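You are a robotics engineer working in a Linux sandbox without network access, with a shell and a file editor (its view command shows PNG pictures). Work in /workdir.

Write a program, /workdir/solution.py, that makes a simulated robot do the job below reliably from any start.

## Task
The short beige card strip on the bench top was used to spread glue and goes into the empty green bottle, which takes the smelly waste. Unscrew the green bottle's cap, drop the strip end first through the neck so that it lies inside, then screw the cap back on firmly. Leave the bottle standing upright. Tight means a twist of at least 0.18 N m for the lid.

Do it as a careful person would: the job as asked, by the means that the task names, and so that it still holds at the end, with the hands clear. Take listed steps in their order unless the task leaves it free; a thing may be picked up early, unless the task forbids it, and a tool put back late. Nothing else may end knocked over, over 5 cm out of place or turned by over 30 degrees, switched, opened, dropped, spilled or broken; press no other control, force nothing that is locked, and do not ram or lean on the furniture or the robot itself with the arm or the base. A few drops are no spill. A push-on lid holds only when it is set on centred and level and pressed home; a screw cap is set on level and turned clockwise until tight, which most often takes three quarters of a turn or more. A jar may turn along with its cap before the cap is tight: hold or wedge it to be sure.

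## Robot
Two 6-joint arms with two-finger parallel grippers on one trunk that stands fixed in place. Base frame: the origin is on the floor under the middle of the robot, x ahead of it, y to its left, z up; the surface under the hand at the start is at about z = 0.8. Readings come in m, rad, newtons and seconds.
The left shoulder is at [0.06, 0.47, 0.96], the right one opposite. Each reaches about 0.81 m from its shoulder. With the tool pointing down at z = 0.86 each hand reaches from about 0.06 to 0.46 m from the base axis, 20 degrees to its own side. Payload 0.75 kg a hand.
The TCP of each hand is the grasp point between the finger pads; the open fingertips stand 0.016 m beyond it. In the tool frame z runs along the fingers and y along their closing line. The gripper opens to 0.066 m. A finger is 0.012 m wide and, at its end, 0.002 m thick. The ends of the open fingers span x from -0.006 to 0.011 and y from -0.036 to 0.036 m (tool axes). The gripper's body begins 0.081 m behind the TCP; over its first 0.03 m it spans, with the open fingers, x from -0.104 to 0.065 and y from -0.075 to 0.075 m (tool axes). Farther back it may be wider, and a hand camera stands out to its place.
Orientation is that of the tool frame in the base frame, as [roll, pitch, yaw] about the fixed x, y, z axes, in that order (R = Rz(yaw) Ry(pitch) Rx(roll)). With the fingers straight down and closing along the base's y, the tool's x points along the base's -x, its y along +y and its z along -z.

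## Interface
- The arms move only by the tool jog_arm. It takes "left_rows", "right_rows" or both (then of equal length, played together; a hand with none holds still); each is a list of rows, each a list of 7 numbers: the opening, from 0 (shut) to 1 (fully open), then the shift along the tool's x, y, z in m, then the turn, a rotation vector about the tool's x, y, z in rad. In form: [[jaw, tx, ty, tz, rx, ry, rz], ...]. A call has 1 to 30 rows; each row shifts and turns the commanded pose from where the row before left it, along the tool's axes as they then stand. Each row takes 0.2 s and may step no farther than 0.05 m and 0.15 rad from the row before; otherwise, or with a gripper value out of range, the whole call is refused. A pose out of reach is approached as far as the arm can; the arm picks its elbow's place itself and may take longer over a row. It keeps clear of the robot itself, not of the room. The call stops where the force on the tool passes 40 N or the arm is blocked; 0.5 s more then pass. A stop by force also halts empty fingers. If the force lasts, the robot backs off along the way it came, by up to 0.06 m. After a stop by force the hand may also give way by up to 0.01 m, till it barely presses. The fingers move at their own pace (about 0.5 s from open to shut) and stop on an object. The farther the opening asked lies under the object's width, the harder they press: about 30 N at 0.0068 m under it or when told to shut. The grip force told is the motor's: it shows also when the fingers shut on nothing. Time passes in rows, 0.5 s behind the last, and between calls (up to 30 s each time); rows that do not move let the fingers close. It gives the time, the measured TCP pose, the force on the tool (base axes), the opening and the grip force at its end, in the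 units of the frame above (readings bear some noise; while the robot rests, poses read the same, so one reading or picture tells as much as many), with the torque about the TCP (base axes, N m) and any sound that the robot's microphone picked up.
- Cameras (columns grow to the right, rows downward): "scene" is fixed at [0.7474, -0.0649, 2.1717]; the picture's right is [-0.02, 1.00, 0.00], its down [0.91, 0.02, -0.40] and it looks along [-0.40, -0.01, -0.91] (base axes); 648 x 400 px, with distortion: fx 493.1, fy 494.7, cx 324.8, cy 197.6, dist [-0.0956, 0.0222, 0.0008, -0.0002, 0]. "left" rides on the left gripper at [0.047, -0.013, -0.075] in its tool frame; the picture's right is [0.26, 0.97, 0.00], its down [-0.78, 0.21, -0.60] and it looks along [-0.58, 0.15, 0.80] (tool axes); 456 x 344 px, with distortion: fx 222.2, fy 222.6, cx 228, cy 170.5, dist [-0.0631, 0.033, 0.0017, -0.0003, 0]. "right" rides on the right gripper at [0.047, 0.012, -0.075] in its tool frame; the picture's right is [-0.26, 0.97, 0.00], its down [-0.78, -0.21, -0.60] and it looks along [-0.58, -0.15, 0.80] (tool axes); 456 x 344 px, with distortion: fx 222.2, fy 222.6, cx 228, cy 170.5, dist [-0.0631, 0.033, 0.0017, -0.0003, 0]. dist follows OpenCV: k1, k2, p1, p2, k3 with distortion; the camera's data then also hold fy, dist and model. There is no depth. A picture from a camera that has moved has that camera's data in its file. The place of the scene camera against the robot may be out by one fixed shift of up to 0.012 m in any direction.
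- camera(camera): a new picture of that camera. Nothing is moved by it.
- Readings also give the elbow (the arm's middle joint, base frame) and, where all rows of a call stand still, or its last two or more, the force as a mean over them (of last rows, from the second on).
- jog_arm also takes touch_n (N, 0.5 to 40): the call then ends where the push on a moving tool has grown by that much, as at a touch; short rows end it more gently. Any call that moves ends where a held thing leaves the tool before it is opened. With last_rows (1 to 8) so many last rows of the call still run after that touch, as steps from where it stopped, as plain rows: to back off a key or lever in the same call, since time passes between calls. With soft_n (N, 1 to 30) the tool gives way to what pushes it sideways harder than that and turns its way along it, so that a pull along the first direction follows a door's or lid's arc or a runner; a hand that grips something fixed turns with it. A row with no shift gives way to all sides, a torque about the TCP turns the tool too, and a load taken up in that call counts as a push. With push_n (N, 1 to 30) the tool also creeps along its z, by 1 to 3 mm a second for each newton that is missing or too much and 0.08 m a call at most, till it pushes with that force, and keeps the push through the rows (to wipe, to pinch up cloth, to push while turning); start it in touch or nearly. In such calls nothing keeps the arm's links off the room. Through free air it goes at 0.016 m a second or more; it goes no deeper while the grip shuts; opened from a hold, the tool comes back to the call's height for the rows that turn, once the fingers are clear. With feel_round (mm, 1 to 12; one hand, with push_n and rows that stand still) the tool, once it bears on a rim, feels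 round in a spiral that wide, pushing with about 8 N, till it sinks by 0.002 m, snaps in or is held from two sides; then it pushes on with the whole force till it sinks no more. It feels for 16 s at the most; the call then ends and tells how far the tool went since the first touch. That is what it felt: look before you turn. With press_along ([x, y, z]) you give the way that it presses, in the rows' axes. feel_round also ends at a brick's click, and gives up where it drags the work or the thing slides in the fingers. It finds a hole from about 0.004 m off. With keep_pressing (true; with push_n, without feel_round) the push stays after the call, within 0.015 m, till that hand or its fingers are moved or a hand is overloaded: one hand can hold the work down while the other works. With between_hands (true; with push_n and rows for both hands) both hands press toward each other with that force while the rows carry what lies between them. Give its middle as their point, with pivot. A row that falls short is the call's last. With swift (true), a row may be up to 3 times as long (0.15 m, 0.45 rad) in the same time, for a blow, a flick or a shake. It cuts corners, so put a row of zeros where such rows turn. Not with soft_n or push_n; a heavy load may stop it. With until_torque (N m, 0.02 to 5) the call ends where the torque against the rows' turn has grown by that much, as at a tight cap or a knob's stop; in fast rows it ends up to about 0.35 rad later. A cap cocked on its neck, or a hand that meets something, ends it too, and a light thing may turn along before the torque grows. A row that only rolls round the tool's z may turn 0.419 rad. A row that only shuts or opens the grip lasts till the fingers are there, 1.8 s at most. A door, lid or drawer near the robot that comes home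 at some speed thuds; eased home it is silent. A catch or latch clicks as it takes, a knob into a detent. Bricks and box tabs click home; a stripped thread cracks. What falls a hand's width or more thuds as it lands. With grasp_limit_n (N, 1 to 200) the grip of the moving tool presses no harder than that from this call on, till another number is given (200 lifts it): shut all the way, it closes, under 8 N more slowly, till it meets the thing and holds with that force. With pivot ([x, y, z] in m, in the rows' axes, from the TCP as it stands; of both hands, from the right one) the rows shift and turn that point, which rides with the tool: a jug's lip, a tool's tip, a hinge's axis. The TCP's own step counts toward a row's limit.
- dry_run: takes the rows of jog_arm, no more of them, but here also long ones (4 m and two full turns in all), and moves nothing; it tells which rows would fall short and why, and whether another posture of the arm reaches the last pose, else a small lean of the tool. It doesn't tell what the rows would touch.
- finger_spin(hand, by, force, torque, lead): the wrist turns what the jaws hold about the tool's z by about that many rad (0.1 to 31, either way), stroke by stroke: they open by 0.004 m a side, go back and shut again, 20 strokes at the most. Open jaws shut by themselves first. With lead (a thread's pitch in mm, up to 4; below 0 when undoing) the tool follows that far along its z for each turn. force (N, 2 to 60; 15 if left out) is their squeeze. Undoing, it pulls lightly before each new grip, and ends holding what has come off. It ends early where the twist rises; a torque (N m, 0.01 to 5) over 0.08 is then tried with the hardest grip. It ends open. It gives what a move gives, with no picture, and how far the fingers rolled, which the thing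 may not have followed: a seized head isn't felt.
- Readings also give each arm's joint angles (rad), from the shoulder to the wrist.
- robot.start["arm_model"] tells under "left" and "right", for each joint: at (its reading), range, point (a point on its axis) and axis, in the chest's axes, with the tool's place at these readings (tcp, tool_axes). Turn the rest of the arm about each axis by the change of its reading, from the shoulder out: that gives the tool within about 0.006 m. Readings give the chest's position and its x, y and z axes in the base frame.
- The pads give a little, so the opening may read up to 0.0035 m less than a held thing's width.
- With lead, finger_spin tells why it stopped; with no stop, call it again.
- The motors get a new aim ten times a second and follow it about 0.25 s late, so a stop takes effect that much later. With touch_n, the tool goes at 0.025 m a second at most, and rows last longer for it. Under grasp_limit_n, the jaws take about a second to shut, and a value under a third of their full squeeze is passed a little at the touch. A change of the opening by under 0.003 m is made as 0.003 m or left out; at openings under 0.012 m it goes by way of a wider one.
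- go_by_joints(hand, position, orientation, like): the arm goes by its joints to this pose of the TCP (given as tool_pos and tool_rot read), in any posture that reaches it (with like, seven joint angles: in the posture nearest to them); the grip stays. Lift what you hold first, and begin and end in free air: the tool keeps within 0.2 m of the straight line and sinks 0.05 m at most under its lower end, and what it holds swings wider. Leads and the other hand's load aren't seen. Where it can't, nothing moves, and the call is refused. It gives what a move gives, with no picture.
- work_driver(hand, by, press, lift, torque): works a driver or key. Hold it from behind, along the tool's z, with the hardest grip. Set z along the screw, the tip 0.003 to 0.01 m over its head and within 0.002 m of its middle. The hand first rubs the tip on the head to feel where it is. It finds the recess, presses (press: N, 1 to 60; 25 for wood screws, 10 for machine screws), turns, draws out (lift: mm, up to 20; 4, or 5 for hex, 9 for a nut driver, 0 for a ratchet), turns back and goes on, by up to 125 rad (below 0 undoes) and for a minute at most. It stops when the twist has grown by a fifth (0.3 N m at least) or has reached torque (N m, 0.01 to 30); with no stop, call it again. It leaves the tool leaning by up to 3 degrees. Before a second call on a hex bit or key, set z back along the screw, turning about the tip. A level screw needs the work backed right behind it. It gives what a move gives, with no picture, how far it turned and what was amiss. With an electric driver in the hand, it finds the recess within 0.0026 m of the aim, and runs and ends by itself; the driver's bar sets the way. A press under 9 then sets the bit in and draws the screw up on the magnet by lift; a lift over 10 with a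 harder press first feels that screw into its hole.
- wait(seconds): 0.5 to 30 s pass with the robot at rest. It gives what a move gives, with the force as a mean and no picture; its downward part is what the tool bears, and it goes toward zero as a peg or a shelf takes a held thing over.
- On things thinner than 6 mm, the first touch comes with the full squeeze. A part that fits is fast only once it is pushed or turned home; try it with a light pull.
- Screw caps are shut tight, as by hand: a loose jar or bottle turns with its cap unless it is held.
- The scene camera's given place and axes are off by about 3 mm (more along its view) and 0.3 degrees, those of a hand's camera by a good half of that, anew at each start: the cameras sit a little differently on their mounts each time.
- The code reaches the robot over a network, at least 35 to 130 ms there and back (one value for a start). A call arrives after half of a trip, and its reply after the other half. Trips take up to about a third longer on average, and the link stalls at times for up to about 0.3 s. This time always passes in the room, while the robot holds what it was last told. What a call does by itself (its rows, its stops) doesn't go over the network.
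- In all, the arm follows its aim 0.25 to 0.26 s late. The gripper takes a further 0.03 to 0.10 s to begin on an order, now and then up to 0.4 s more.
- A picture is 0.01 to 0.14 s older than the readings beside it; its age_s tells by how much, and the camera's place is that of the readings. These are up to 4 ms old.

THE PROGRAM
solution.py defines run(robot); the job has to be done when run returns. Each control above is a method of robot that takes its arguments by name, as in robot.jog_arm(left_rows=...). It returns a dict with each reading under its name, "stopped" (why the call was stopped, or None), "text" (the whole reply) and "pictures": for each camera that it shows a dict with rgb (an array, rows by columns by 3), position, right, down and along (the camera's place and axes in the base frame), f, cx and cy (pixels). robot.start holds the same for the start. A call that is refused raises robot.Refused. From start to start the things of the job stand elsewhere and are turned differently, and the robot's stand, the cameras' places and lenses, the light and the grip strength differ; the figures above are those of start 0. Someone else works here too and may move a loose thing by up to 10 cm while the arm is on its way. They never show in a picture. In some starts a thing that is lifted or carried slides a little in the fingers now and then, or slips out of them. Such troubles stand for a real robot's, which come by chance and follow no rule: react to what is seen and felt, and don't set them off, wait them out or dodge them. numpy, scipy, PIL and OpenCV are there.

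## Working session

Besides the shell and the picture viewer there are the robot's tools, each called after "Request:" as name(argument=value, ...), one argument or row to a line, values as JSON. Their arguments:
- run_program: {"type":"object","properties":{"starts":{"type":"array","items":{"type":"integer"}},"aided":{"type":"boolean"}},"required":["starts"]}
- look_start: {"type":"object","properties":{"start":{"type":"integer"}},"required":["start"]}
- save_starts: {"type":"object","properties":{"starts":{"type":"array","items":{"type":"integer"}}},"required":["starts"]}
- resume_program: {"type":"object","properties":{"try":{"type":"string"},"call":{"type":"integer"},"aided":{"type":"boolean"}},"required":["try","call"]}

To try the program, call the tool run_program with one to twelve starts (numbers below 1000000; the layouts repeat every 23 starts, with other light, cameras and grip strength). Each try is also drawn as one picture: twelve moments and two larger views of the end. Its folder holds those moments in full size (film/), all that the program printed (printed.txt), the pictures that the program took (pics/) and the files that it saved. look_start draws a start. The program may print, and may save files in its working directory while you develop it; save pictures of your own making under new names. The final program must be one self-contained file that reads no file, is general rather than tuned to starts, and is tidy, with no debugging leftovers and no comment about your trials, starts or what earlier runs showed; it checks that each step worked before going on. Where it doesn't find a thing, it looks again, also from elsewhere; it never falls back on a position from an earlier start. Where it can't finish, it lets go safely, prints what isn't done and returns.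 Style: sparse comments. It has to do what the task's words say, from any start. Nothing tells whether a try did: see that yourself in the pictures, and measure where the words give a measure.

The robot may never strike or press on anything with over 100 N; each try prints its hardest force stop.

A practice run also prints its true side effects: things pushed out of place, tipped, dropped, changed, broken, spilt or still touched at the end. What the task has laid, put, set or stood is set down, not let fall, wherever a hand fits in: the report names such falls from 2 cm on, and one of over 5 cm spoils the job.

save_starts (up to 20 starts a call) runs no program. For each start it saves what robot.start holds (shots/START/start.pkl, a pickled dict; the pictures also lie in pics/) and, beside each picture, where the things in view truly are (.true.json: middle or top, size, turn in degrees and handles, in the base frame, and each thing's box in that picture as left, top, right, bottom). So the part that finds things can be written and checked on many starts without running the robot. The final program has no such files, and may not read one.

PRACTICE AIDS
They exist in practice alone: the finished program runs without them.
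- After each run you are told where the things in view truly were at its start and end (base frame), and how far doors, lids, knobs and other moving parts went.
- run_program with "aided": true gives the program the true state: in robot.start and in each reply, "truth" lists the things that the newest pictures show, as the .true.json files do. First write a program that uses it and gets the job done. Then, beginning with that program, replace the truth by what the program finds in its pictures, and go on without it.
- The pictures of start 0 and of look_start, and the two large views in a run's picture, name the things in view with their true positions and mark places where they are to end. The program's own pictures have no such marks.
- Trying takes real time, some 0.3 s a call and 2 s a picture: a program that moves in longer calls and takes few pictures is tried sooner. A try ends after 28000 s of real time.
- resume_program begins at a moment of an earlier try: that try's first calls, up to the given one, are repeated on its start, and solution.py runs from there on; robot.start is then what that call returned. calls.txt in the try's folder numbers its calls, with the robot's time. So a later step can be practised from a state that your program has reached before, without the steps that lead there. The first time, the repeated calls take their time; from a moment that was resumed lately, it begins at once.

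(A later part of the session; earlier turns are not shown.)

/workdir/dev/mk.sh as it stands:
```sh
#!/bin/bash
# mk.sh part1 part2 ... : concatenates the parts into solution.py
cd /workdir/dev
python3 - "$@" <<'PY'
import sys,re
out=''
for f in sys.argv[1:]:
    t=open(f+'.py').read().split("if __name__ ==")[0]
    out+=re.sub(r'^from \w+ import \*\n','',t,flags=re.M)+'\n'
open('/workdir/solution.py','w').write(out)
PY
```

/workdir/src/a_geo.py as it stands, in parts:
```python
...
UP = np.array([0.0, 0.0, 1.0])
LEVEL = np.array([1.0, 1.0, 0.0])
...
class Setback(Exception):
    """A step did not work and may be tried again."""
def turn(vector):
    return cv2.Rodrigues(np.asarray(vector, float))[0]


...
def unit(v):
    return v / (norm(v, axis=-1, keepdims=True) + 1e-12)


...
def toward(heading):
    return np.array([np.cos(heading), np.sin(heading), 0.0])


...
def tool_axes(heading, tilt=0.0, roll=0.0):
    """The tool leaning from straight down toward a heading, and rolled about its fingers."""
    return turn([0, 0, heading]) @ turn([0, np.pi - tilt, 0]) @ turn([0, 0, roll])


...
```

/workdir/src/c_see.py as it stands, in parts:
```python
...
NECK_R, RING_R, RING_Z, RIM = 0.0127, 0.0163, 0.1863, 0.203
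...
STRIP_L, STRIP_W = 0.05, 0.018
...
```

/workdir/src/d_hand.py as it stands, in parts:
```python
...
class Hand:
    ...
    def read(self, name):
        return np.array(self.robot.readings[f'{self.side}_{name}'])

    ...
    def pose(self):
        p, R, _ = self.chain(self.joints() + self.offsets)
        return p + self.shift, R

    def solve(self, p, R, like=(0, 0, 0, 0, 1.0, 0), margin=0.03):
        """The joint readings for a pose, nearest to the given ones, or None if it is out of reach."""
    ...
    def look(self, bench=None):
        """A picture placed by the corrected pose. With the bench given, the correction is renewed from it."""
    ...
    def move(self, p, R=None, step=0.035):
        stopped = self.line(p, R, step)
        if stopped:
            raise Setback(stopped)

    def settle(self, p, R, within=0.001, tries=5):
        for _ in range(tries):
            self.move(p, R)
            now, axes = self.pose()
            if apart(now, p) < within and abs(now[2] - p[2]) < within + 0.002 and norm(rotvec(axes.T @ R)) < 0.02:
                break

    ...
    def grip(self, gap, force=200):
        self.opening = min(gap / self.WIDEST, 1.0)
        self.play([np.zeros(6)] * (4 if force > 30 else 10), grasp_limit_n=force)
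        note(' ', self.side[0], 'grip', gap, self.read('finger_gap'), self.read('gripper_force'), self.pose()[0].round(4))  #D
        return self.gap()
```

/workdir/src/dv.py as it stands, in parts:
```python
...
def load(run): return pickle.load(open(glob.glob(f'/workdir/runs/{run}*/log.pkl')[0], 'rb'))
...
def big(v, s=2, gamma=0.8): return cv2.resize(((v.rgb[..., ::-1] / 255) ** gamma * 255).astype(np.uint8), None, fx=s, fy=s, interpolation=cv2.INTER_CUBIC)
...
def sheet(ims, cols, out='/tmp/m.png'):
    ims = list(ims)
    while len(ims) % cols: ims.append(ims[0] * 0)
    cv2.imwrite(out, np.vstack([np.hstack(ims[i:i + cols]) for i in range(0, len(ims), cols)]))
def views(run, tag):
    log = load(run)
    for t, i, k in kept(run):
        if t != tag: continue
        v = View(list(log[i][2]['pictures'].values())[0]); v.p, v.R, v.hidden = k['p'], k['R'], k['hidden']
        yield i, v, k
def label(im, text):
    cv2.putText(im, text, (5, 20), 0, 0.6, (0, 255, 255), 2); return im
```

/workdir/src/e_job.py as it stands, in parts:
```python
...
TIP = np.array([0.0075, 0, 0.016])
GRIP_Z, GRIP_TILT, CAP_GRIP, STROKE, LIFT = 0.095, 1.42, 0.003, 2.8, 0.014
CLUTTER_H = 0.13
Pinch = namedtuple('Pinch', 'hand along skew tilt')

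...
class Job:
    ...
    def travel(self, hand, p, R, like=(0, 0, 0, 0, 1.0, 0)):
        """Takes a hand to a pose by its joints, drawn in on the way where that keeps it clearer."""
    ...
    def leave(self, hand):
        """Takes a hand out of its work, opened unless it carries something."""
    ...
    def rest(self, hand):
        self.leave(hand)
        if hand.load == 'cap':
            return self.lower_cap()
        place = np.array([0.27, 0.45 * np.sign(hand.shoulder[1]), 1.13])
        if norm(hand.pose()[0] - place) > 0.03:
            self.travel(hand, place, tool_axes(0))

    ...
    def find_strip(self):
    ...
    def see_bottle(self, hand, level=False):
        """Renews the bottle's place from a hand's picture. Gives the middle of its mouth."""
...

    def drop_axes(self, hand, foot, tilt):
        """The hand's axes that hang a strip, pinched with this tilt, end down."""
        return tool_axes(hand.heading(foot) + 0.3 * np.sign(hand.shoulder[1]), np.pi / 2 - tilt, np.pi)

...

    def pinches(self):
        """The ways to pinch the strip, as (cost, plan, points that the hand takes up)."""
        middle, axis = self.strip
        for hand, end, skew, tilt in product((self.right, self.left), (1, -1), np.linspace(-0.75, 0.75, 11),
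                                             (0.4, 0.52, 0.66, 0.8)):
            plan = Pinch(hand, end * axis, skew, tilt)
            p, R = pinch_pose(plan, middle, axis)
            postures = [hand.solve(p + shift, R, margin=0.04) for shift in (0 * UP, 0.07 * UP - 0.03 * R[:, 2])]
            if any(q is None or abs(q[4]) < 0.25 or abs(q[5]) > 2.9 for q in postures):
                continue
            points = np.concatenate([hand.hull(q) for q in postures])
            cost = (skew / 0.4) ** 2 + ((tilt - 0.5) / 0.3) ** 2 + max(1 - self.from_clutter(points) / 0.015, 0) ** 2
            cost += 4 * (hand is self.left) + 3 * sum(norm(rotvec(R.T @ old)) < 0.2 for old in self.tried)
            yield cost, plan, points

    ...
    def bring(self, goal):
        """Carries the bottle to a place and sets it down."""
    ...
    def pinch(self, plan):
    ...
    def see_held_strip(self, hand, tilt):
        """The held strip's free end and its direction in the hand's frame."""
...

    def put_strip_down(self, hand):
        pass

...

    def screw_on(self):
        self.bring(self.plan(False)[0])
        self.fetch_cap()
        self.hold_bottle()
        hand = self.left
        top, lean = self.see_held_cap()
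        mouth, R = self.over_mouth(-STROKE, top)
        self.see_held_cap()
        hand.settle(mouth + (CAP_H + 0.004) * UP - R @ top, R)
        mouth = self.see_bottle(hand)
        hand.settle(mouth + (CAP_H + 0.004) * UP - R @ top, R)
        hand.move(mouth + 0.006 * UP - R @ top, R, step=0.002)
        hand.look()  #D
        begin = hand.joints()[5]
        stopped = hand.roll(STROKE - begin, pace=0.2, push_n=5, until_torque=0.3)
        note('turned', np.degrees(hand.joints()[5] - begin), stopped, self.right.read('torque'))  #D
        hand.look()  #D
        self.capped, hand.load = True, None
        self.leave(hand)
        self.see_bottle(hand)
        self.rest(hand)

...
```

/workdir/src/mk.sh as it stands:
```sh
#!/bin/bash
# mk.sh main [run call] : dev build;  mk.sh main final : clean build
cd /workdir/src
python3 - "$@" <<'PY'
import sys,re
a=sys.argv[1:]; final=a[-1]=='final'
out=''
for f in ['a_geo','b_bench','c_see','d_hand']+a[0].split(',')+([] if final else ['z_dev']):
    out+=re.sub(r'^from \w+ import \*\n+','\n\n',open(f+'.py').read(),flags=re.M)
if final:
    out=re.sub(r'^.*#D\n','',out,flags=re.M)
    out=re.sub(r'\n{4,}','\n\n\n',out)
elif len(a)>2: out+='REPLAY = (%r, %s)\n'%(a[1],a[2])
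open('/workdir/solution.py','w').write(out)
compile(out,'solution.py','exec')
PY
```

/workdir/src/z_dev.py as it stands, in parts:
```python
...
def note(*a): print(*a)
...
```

View /tmp/m1.png

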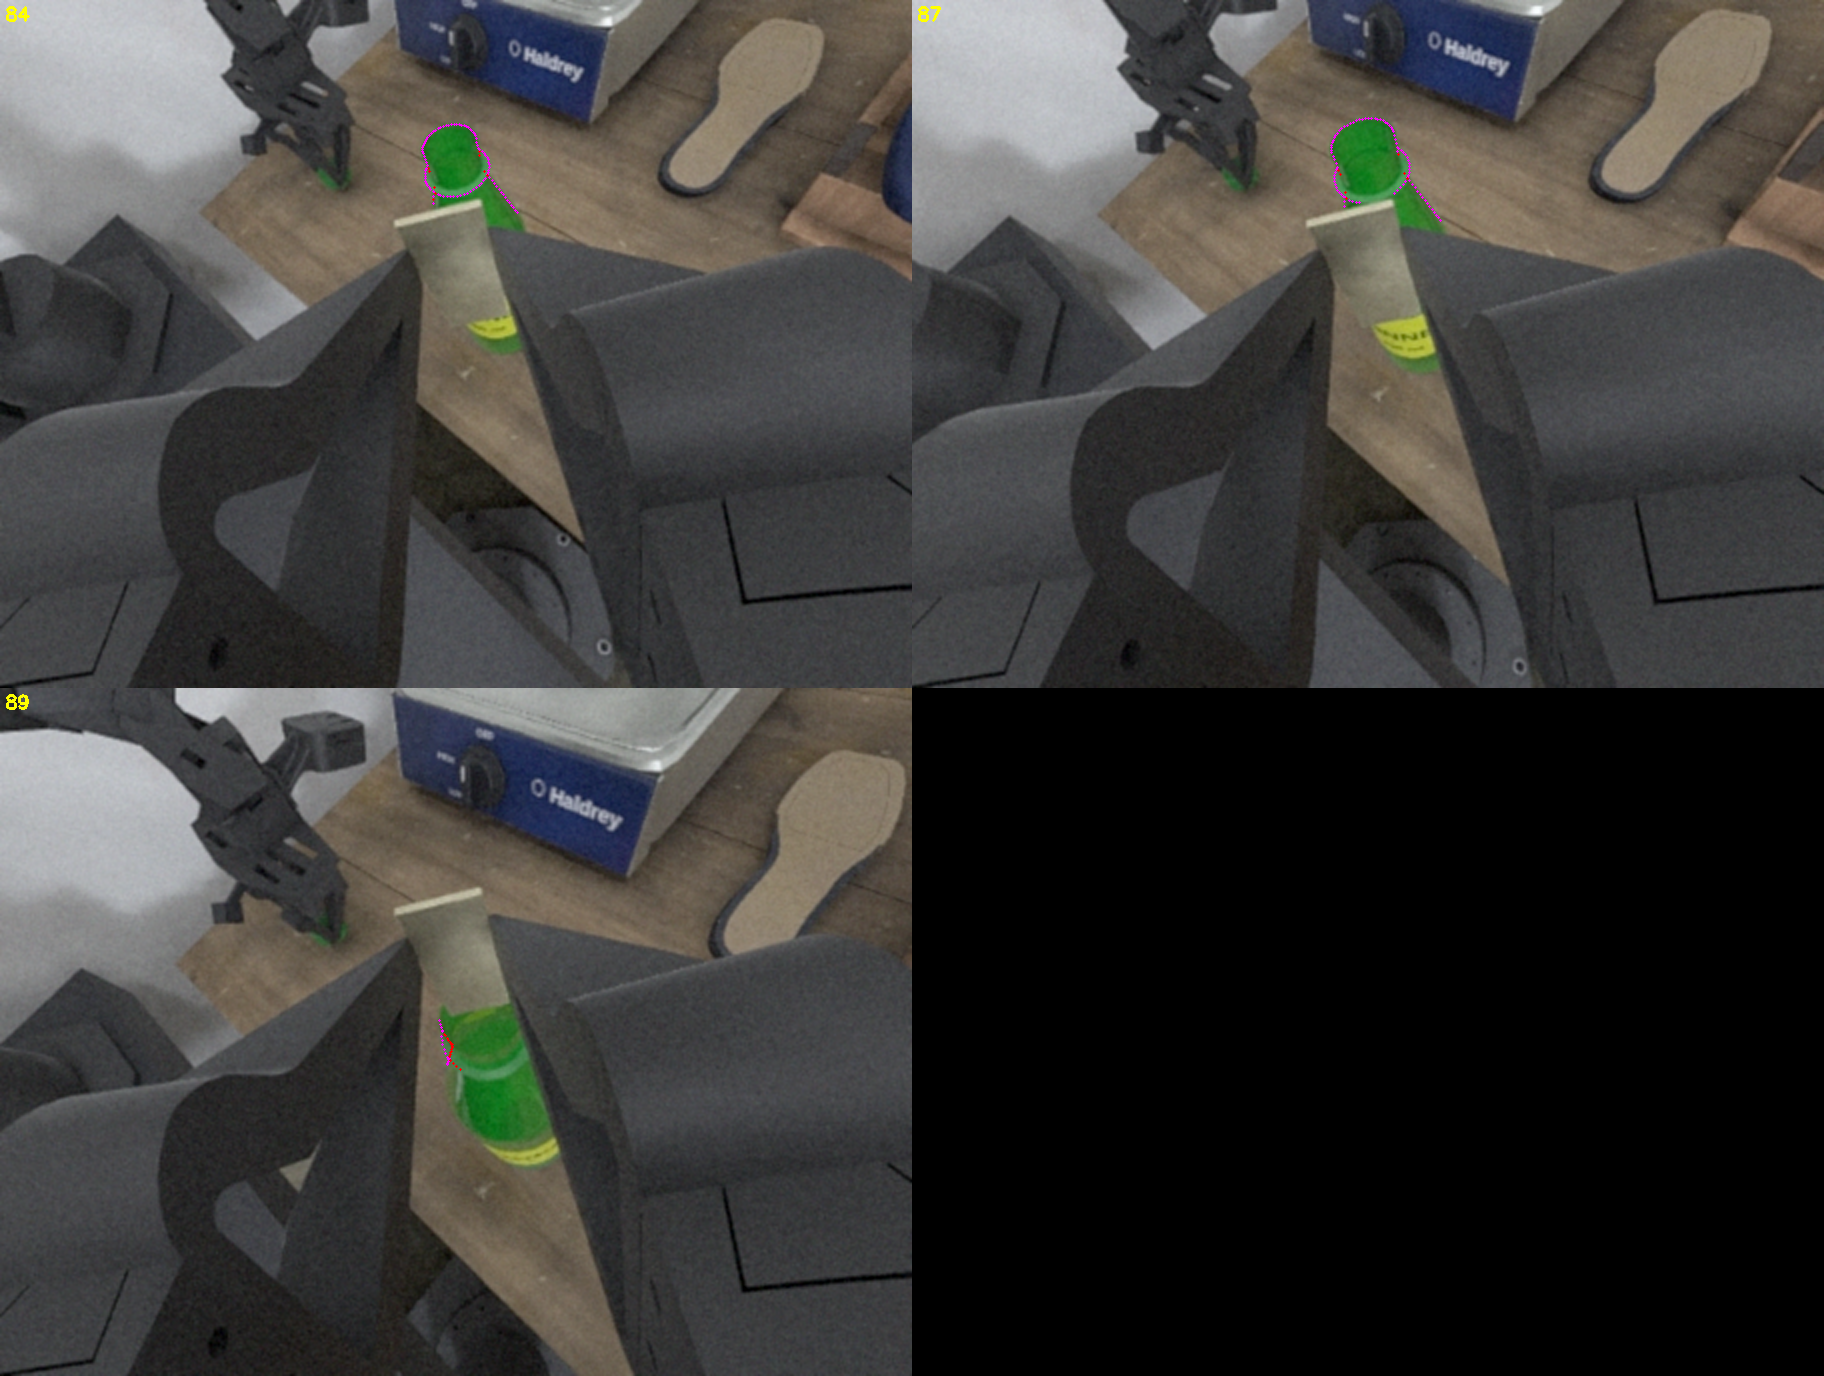

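```bash
cd /workdir/src; python3 - <<'E'
import json
t=json.load(open('/workdir/start0/pics/000_scene.json'))
import glob
for f in glob.glob('/workdir/shots/20/pics/*scene*.true.json')+glob.glob('/workdir/shots/20/*scene*.true.json'):
    for x in json.load(open(f)) if isinstance(json.load(open(f)),list) else json.load(open(f))['things']:
        if x['name'] in ('thinner bottle','lid','card strip'): print(x)
E
cat > x4.py <<'E'


def drop_strip(self):
    self.find_strip()
    spot, plan = self.plan(True)
    self.bring(spot)
    hand = plan.hand
    self.rest(self.right if hand is self.left else self.left)
    self.leave(hand)
    self.pinch(plan)
    self.free = 0.04 - 0.009 * np.tan(abs(plan.skew))
    end, along = self.see_held_strip(hand, plan.tilt)
    R = self.drop_axes(hand, self.foot, plan.tilt)
    ahead = unit(R[:, 2] * LEVEL)
    self.travel(hand, self.foot + (RIM + 0.03) * UP - 0.11 * ahead - R @ end, R)
    mouth = self.see_bottle(hand, level=True)
    end, along = self.see_held_strip(hand, plan.tilt)
    hand.way_out = 0.06 * UP - 0.02 * ahead
    hand.settle(mouth + 0.006 * UP - 0.08 * ahead - R @ end, R)
    mouth = self.see_bottle(hand)
    hand.settle(mouth + 0.01 * UP - R @ end, R)
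    self.see_bottle(hand)
    self.see_held_strip(hand, plan.tilt)
    for h in np.arange(0.007, -0.018, -0.002):
        hand.move(mouth + h * UP - R @ end, R)
        p, A = hand.pose()
        e, a = self.see_held_strip(hand, plan.tilt)
        note('END', ((p + A @ e - mouth) * 1e3).round(1))
    raise Setback('enough')


Job.drop_strip = drop_strip
E
./mk.sh e_job,x4 017_start20 75; sed -n 74,78p ../runs/017_start20/calls.txt
```

```text
{'name': 'thinner bottle', 'centre': [0.471, 0.146, 0.901], 'size': [0.06, 0.06, 0.203], 'yaw': -148.0, 'tilt': 0, 'foot_top_z': [0.8, 1.003], 'box': [359, 158, 393, 198]}
{'name': 'card strip', 'centre': [0.502, -0.016, 0.801], 'size': [0.05, 0.018, 0.002], 'yaw': -27.0, 'tilt': 0, 'foot_top_z': [0.8, 0.802], 'box': [388, 247, 411, 261]}
{'name': 'lid', 'centre': [0.471, 0.146, 0.998], 'size': [0.033, 0.033, 0.016], 'yaw': -148.0, 'tilt': 0, 'foot_top_z': [0.99, 1.006], 'box': [373, 154, 391, 173]}
74 136.6 s camera
75 136.8 s camera
76 139.7 s jog_arm
```

Request:
resume_program(
  try="017_start20",
  call=75,
  aided=true,
)

```text
start 20: the program ran to its end; ended at 167 s after 11 calls; force stops 0; side effects: thinner bottle/cap is still touched; picture: runs/018_start20/film.png
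truly, at the start (base frame, m): thinner bottle middle [0.471, 0.146, 0.901], turned -148.0 degrees; card strip middle [0.502, -0.016, 0.801], turned -27.0 degrees; lid middle [0.471, 0.146, 0.998], turned -148.0 degrees; lasting margin middle [0.571, -0.348, 0.9], its own corners [[0.64, -0.32, 0.887], [0.522, -0.319, 0.914], [0.522, -0.372, 0.914], [0.64, -0.387, 0.887]], 44% lying open
truly, at the end (base frame, m): thinner bottle middle [0.338, 0.119, 0.901], turned -139.0 degrees; card strip middle [0.383, 0.201, 0.801], turned 112.0 degrees; lid middle [0.367, 0.396, 0.816], turned 75.0 degrees; bench stove knob middle [0.55, 0.358, 0.858], turned to 0.0 degrees (shut 0.0, open 150.0); bench gas stove middle [0.734, 0.34, 0.867], turned -90.0 degrees; shoe on its last middle [0.64, -0.051, 0.853], turned -180.0 degrees; bound insole middle [0.65, 0.101, 0.807], turned 2.0 degrees; bound insole middle [0.65, 0.101, 0.802], turned 0.0 degrees; lasting margin middle [0.571, -0.202, 0.901], its own corners [[0.64, -0.163, 0.887], [0.522, -0.178, 0.915], [0.522, -0.231, 0.916], [0.64, -0.23, 0.887]], 49% lying open
truly, parts that move: bench stove knob turns from 0 (shut) to 150 (open) degrees: 0 at the start, 0 to 0 on the way, 0 at the end
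SOUND heard: thud
 SETBACK stopped in row 3 (right hand): the held thing left the tool; the commanded pose is now the measured one
```

```bash
cd /workdir; sed -n '/--- live/,$p' runs/018_start20/out.txt | cut -c1-200; cat > /tmp/t7.py <<'E'
import sys; sys.path.insert(0,'/workdir/src')
from dv import *
ims=[]
for i,v,k in views(sys.argv[1],'strip'):
    if i<int(sys.argv[2]): continue
    ims.append(label(big(v,4)[350:950,700:1300].copy(),str(i)))
sheet(ims,3)
E
python3 /tmp/t7.py 018_start20 75
```

```text
--- live ---
  #75 pic right tle [0.338, 0.119, 0.901] -139 0 rip [0.338, 0.119, 1.037] 134 90 lid [0.367, 0.396, 0.817] 74 1
held strip [ 0.0001 -0.0001 -0.0013] [1.  0.8 0. ] 0.92
  r t159 [0.3301 0.1091 1.0447] err [ 1.2  0.5 -2.7] [-0.   0.  -0.3] F [2.2 4.4 5.8] gap 0.0177 q [ 1.3  0.4  1.4 -0.9  0.5 -2.1]
  #77 pic right tle [0.338, 0.119, 0.901] -139 0 rip [0.339, 0.119, 1.032] 129 90 lid [0.367, 0.396, 0.816] 75 1
held strip [-0.0002 -0.0009 -0.0002] [0.8 2.6 0. ] 0.95
END [1.3 1.6 3. ]
  r t161 [0.3278 0.1083 1.0471] err [-1.1 -0.3  1.8] [ 0.1 -0.1  0.5] F [ 5.4 20.1 -0.9] gap 0.0177 q [ 1.3  0.4  1.4 -0.9  0.5 -2.1]
  #79 pic right tle [0.338, 0.119, 0.901] -139 0 rip [0.337, 0.118, 1.035] 126 90 lid [0.367, 0.396, 0.816] 75 1
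held strip [-0.0002 -0.0008 -0.0001] [0.9 2.5 0. ] 0.92
END [-1.2  1.   5.4]
  r t162 [0.329  0.1082 1.0443] err [ 0.  -0.4  0.9] [ 0.1  0.1 -0.3] F [ 0.1 -1.9  3.6] gap 0.0177 q [ 1.3  0.4  1.4 -0.9  0.5 -2.1]
  #81 pic right tle [0.338, 0.119, 0.901] -139 0 rip [0.338, 0.118, 1.032] 128 90 lid [0.367, 0.396, 0.816] 75 1
held strip [ 0.0001 -0.0006 -0.0017] [0.7 1.  0. ] 0.92
END [-0.2 -0.1  4. ]
  r t163 [0.3293 0.1088 1.0421] err [0.4 0.3 0.7] [-0.1 -0.1 -0.1] F [ 0.1 -1.6  5. ] gap 0.0177 q [ 1.3  0.4  1.4 -0.9  0.5 -2.1]
  #83 pic right tle [0.338, 0.119, 0.901] -139 0 rip [0.338, 0.119, 1.029] 127 90 lid [0.367, 0.396, 0.816] 75 1
held strip [ 0.0001 -0.0006 -0.0013] [0.9 0.9 0. ] 0.9
END [0.1 0.5 1.5]
  r t164 [0.3285 0.1095 1.0403] err [-0.5  0.9  0.9] [ 0.1 -0.   0.1] F [-0.1  1.6  5.6] gap 0.0177 q [ 1.3  0.4  1.4 -0.9  0.5 -2.1]
  #85 pic right tle [0.338, 0.119, 0.901] -139 0 rip [0.338, 0.12, 1.028] 128 90 lid [0.367, 0.396, 0.816] 75 1
held strip [-0.0002 -0.0008  0.    ] [ 1.   2.6 -0. ] 0.92
END [-0.5  2.2 -1.6]
SOUND heard: thud
STOP stopped in row 3 (right hand): the held thing left the tool; the commanded pose is now the measured one
  r t166 [0.3277 0.1095 1.0351] err [-1.2  0.9 -2.3] [0.1 0.1 0.3] F [-0.3 -3.3 -0.7] gap 0.0 q [ 1.3  0.4  1.4 -0.9  0.5 -2.1]
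SETBACK stopped in row 3 (right hand): the held thing left the tool; the commanded pose is now the measured one
```

View /tmp/m.png

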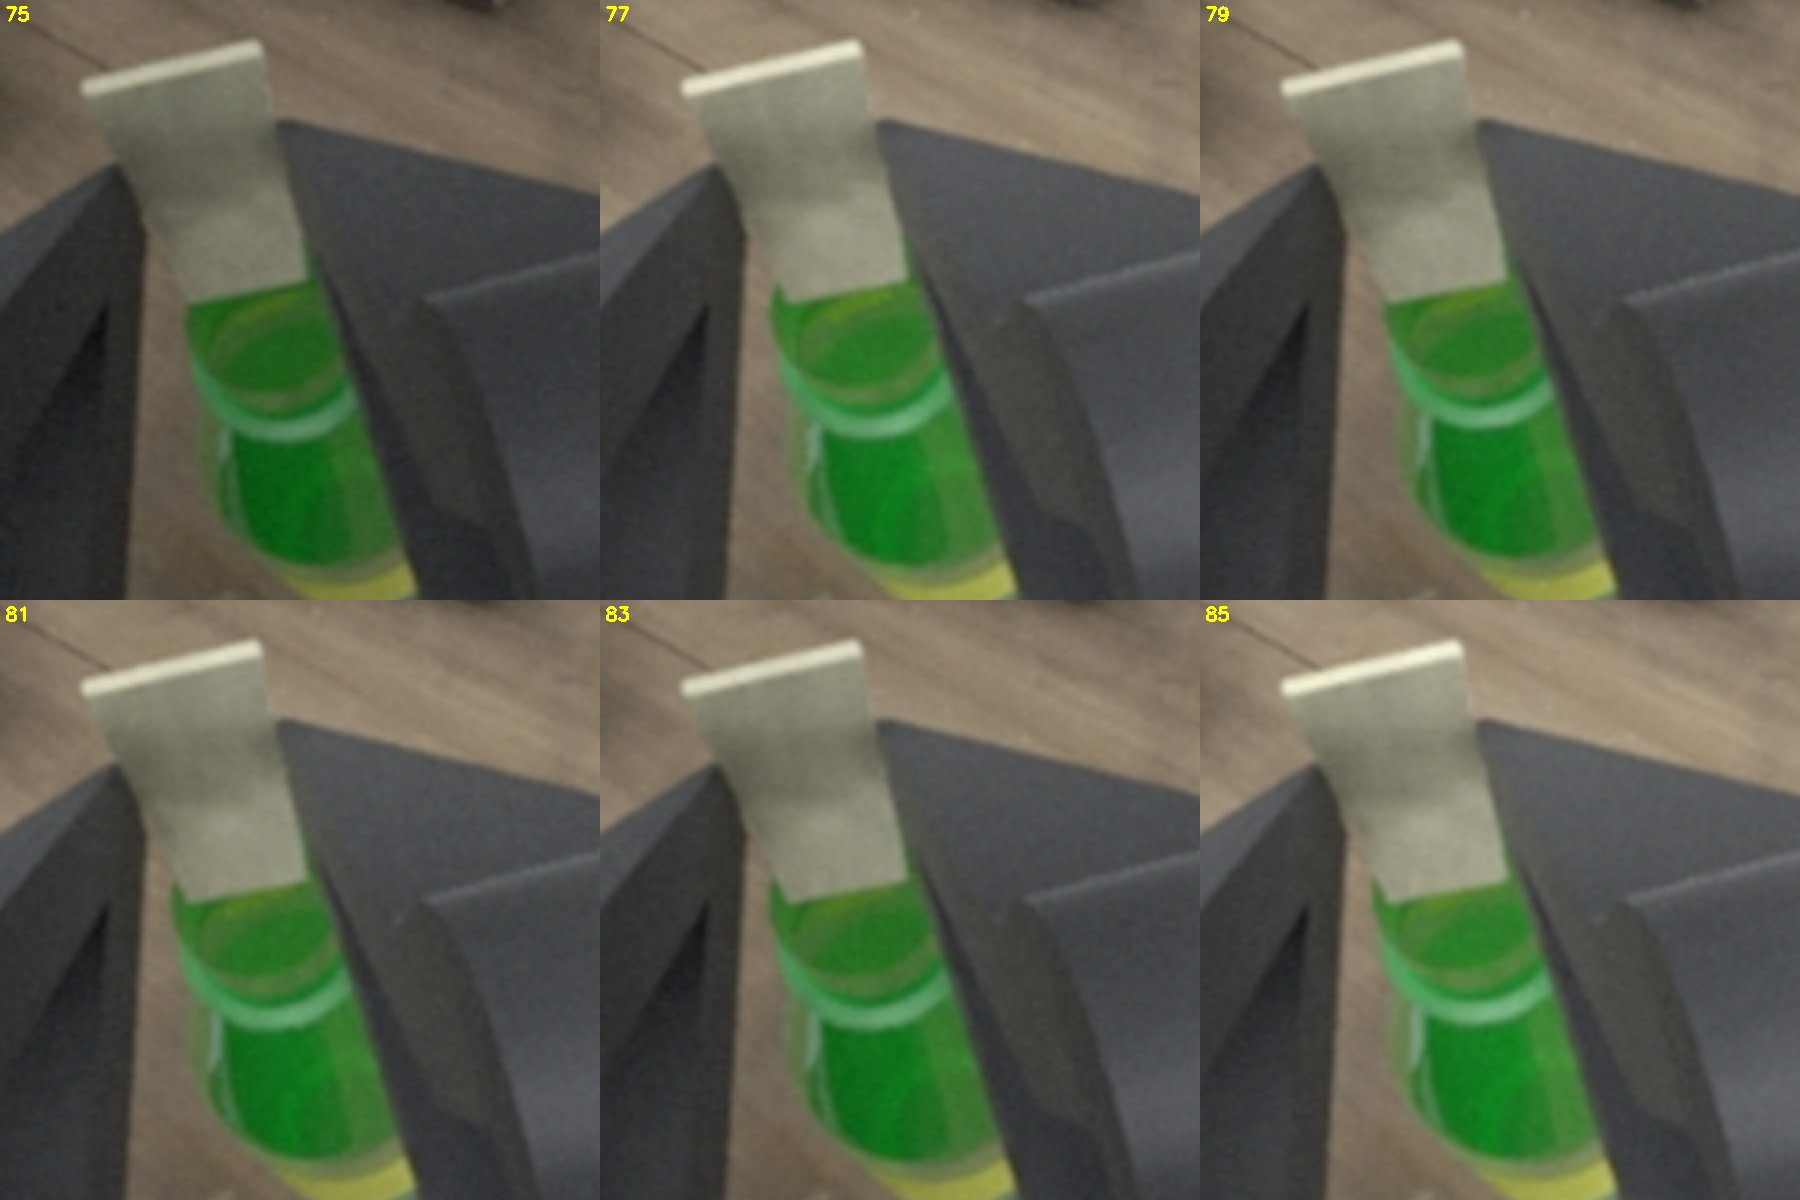

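```bash
cd /workdir/src; python3 - <<'E'
s=open('e_job.py').read()
old=s[s.index("    def drop_axes("):s.index("    def pinches(")]
new='''    def drop_axes(self, hand, foot, tilt, lean=0.0):
        """The hand's axes that hang a strip, pinched with this tilt, end down and leaning in its own plane."""
        side = np.sign(hand.shoulder[1])
        heading = hand.heading(foot) + 0.25 * side
        return turn(side * lean * toward(heading)) @ tool_axes(heading, np.pi / 2 - tilt, np.pi)

    def can_drop(self, hand, foot, tilt):
        axes = (self.drop_axes(hand, foot, tilt, lean) for lean in (0, LEAN))
        return all(hand.solve(foot + (RIM + 0.06) * UP - R @ TIP, R) is not None for R in axes)

'''
s=s.replace(old,new)
s=s.replace("CLUTTER_H = 0.13\n","CLUTTER_H, LEAN = 0.13, 0.5\n")
old=s[s.index("        end, along = self.see_held_strip(hand, plan.tilt)\n        R = self.drop_axes"):s.index("    def screw_on(")]
new='''        self.insert(hand, plan.tilt)

'''
s=s.replace(old,new)
s=s.replace('''    def put_strip_down(''','''    def insert(self, hand, tilt):
        """Hooks the strip's low corner into the mouth, leads it to the wall, straightens it and lets go."""
        side = np.sign(hand.shoulder[1])
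        ahead = unit(self.drop_axes(hand, self.foot, tilt)[:, 2] * LEVEL)
        across = side * np.cross(ahead, UP)

        def pose(aside, height, lean=LEAN, back=0.0):
            R = self.drop_axes(hand, self.foot, tilt, lean)
            return mouth + aside * across + height * UP - back * ahead - R @ (end + [0, side * STRIP_W / 2, 0]), R

        mouth, (end, _) = self.foot + RIM * UP, self.see_held_strip(hand, tilt)
        self.travel(hand, *pose(0.004, 0.03, back=0.11))
        mouth, (end, _) = self.see_bottle(hand, level=True), self.see_held_strip(hand, tilt)
        hand.way_out = 0.06 * UP - 0.02 * ahead
        hand.settle(*pose(0.004, 0.015, back=0.07), within=0.002)
        mouth = self.see_bottle(hand)
        hand.move(*pose(0.004, 0.018))
        hand.settle(*pose(0.004, 0.005))
        self.see_bottle(hand)  #D
        end, _ = self.see_held_strip(hand, tilt)
        for way in ((0.004, -0.004), (0.011, -0.005), (0.012, -0.007, LEAN / 2), (0.012, -0.012, 0), (0.009, -0.02, 0)):
            hand.move(*pose(*way), step=0.003)
            p, R = hand.pose(); c = p + R @ (end + [0, side * STRIP_W / 2, 0]) - mouth; note('CORNER', way, np.round(np.array([c @ across, c[2], c @ ahead]) * 1e3, 1))  #D
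            self.see_held_strip(hand, tilt)  #D
        self.see_held_strip(hand, tilt)
        hand.grip(0.04)
        hand.load = None
        hand.look()  #D
        self.leave(hand)
        hand.look()  #D

    def put_strip_down(''')
open('e_job.py','w').write(s)
E
python3 - <<'E'
import sys; sys.path.insert(0,'/workdir/src')
import builtins; builtins.note=lambda *a:None
from e_job import *
import pickle
class Rb: start=pickle.load(open('/workdir/shots/20/start.pkl','rb'))
j=Job(Rb)
for hand in (j.right,j.left):
  side=np.sign(hand.shoulder[1])
  foot=np.array([0.34,0.12,0.8])
  for tilt in (0.4,0.52,0.8):
    R0=j.drop_axes(hand,foot,tilt); ahead=unit(R0[:,2]*LEVEL); across=side*np.cross(ahead,UP)
    ax=turn([0,tilt-np.pi/2,0]); end=TIP+0.04*ax[:,2]
    for lean in (0,0.25,0.5):
        R=j.drop_axes(hand,foot,tilt,lean)
        c=R@np.array([0,side*0.009,0])
        p=foot+RIM*UP-R@end
        q=hand.solve(p,R)
        print(hand.side,tilt,lean,'corner',round(c@across,4),round(c[2],4),'top',round(-(R@ax[:,2])@across,2),None if q is None else q.round(2))
E
cat /tmp/t5.py | head -40
```

```text
right 0.4 0 corner 0.009 -0.0 top 0.0 [ 1.24  0.41  1.47 -1.24  0.35 -1.77]
right 0.4 0.25 corner 0.0087 -0.0022 top 0.25 [ 1.29  0.45  1.41 -1.3   0.5  -1.93]
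right 0.4 0.5 corner 0.0079 -0.0043 top 0.48 [ 1.35  0.5   1.37 -1.39  0.63 -2.07]
right 0.52 0 corner 0.009 -0.0 top 0.0 [ 1.23  0.42  1.36 -0.77  0.44 -2.24]
right 0.52 0.25 corner 0.0087 -0.0022 top 0.25 [ 1.3   0.47  1.3  -0.96  0.6  -2.26]
right 0.52 0.5 corner 0.0079 -0.0043 top 0.48 [ 1.36  0.54  1.24 -1.12  0.74 -2.33]
right 0.8 0 corner 0.009 -0.0 top 0.0 [ 1.2   0.53  1.02 -0.3   0.87 -2.71]
right 0.8 0.25 corner 0.0087 -0.0022 top 0.25 [ 1.29  0.61  0.91 -0.55  1.01 -2.68]
right 0.8 0.5 corner 0.0079 -0.0043 top 0.48 [ 1.36  0.71  0.79 -0.76  1.15 -2.72]
left 0.4 0 corner 0.009 0.0 top -0.0 [-1.09 -0.21  2.29  1.73  0.41  1.21]
left 0.4 0.25 corner 0.0087 -0.0022 top 0.25 [-1.19 -0.16  2.25  1.64  0.59  1.48]
left 0.4 0.5 corner 0.0079 -0.0043 top 0.48 [-1.27 -0.09  2.22  1.64  0.76  1.66]
left 0.52 0 corner 0.009 0.0 top -0.0 [-1.07 -0.22  2.21  1.22  0.39  1.73]
left 0.52 0.25 corner 0.0087 -0.0022 top 0.25 [-1.19 -0.16  2.16  1.31  0.61  1.81]
left 0.52 0.5 corner 0.0079 -0.0043 top 0.48 [-1.28 -0.08  2.13  1.39  0.8   1.89]
left 0.8 0 corner 0.009 0.0 top -0.0 [-1.02 -0.17  1.98  0.45  0.64  2.5 ]
left 0.8 0.25 corner 0.0087 -0.0022 top 0.25 [-1.16 -0.1   1.93  0.75  0.82  2.34]
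left 0.8 0.5 corner 0.0079 -0.0043 top 0.48 [-1.27 -0.01  1.88  0.95  1.    2.29]
import sys,time; sys.path.insert(0,'/workdir/src')
from dv import *
from e_job import *
class F: pass
for i in range(23):
    f=F(); f.start=s=pickle.load(open(f'/workdir/shots/{i}/start.pkl','rb')); v=View(s['pictures']['scene']); J=Job(f); J.bench=B=Bench(v)
    if i==7: B.back=0.53
    T={t['name']:t for t in json.load(open(f'/workdir/shots/{i}/pics/000_scene.true.json'))['things']}
    J.foot=on_bench(np.array(T['thinner bottle']['centre'])); st=T['card strip']; J.strip=on_bench(np.array(st['centre'])),toward(np.radians(st['yaw']))
    t=time.time(); print(i,end=' '); w,p=J.plan(True); print('      hold',J.can_hold(J.foot),'R %.2f L %.2f'%(apart(w,J.right.shoulder),apart(w,J.left.shoulder)),'%.1fs'%(time.time()-t))
```

```bash
cd /workdir/src; ./mk.sh e_job 017_start20 65
```

```text
(no output)
```

Request:
resume_program(
  try="017_start20",
  call=65,
  aided=true,
)

```text
start 20: the program ran to its end; ended at 275 s after 78 calls; force stops 0; side effects: none; picture: runs/019_start20/film.png
truly, at the start (base frame, m): thinner bottle middle [0.471, 0.146, 0.901], turned -148.0 degrees; card strip middle [0.502, -0.016, 0.801], turned -27.0 degrees; lid middle [0.471, 0.146, 0.998], turned -148.0 degrees; lasting margin middle [0.571, -0.348, 0.9], its own corners [[0.64, -0.32, 0.887], [0.522, -0.319, 0.914], [0.522, -0.372, 0.914], [0.64, -0.387, 0.887]], 44% lying open
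truly, at the end (base frame, m): thinner bottle middle [0.47, 0.149, 0.901], turned -147.0 degrees; lid middle [0.47, 0.149, 0.999], turned -144.0 degrees; lasting margin middle [0.571, -0.348, 0.9], its own corners [[0.64, -0.32, 0.887], [0.522, -0.319, 0.914], [0.522, -0.372, 0.914], [0.64, -0.387, 0.887]], 44% lying open; bench stove knob middle [0.55, 0.358, 0.858], turned to 0.0 degrees (shut 0.0, open 150.0)
truly, parts that move: bench stove knob turns from 0 (shut) to 150 (open) degrees: 0 at the start, 0 to 0 on the way, 0 at the end
SOUND heard: thud
 Done
```

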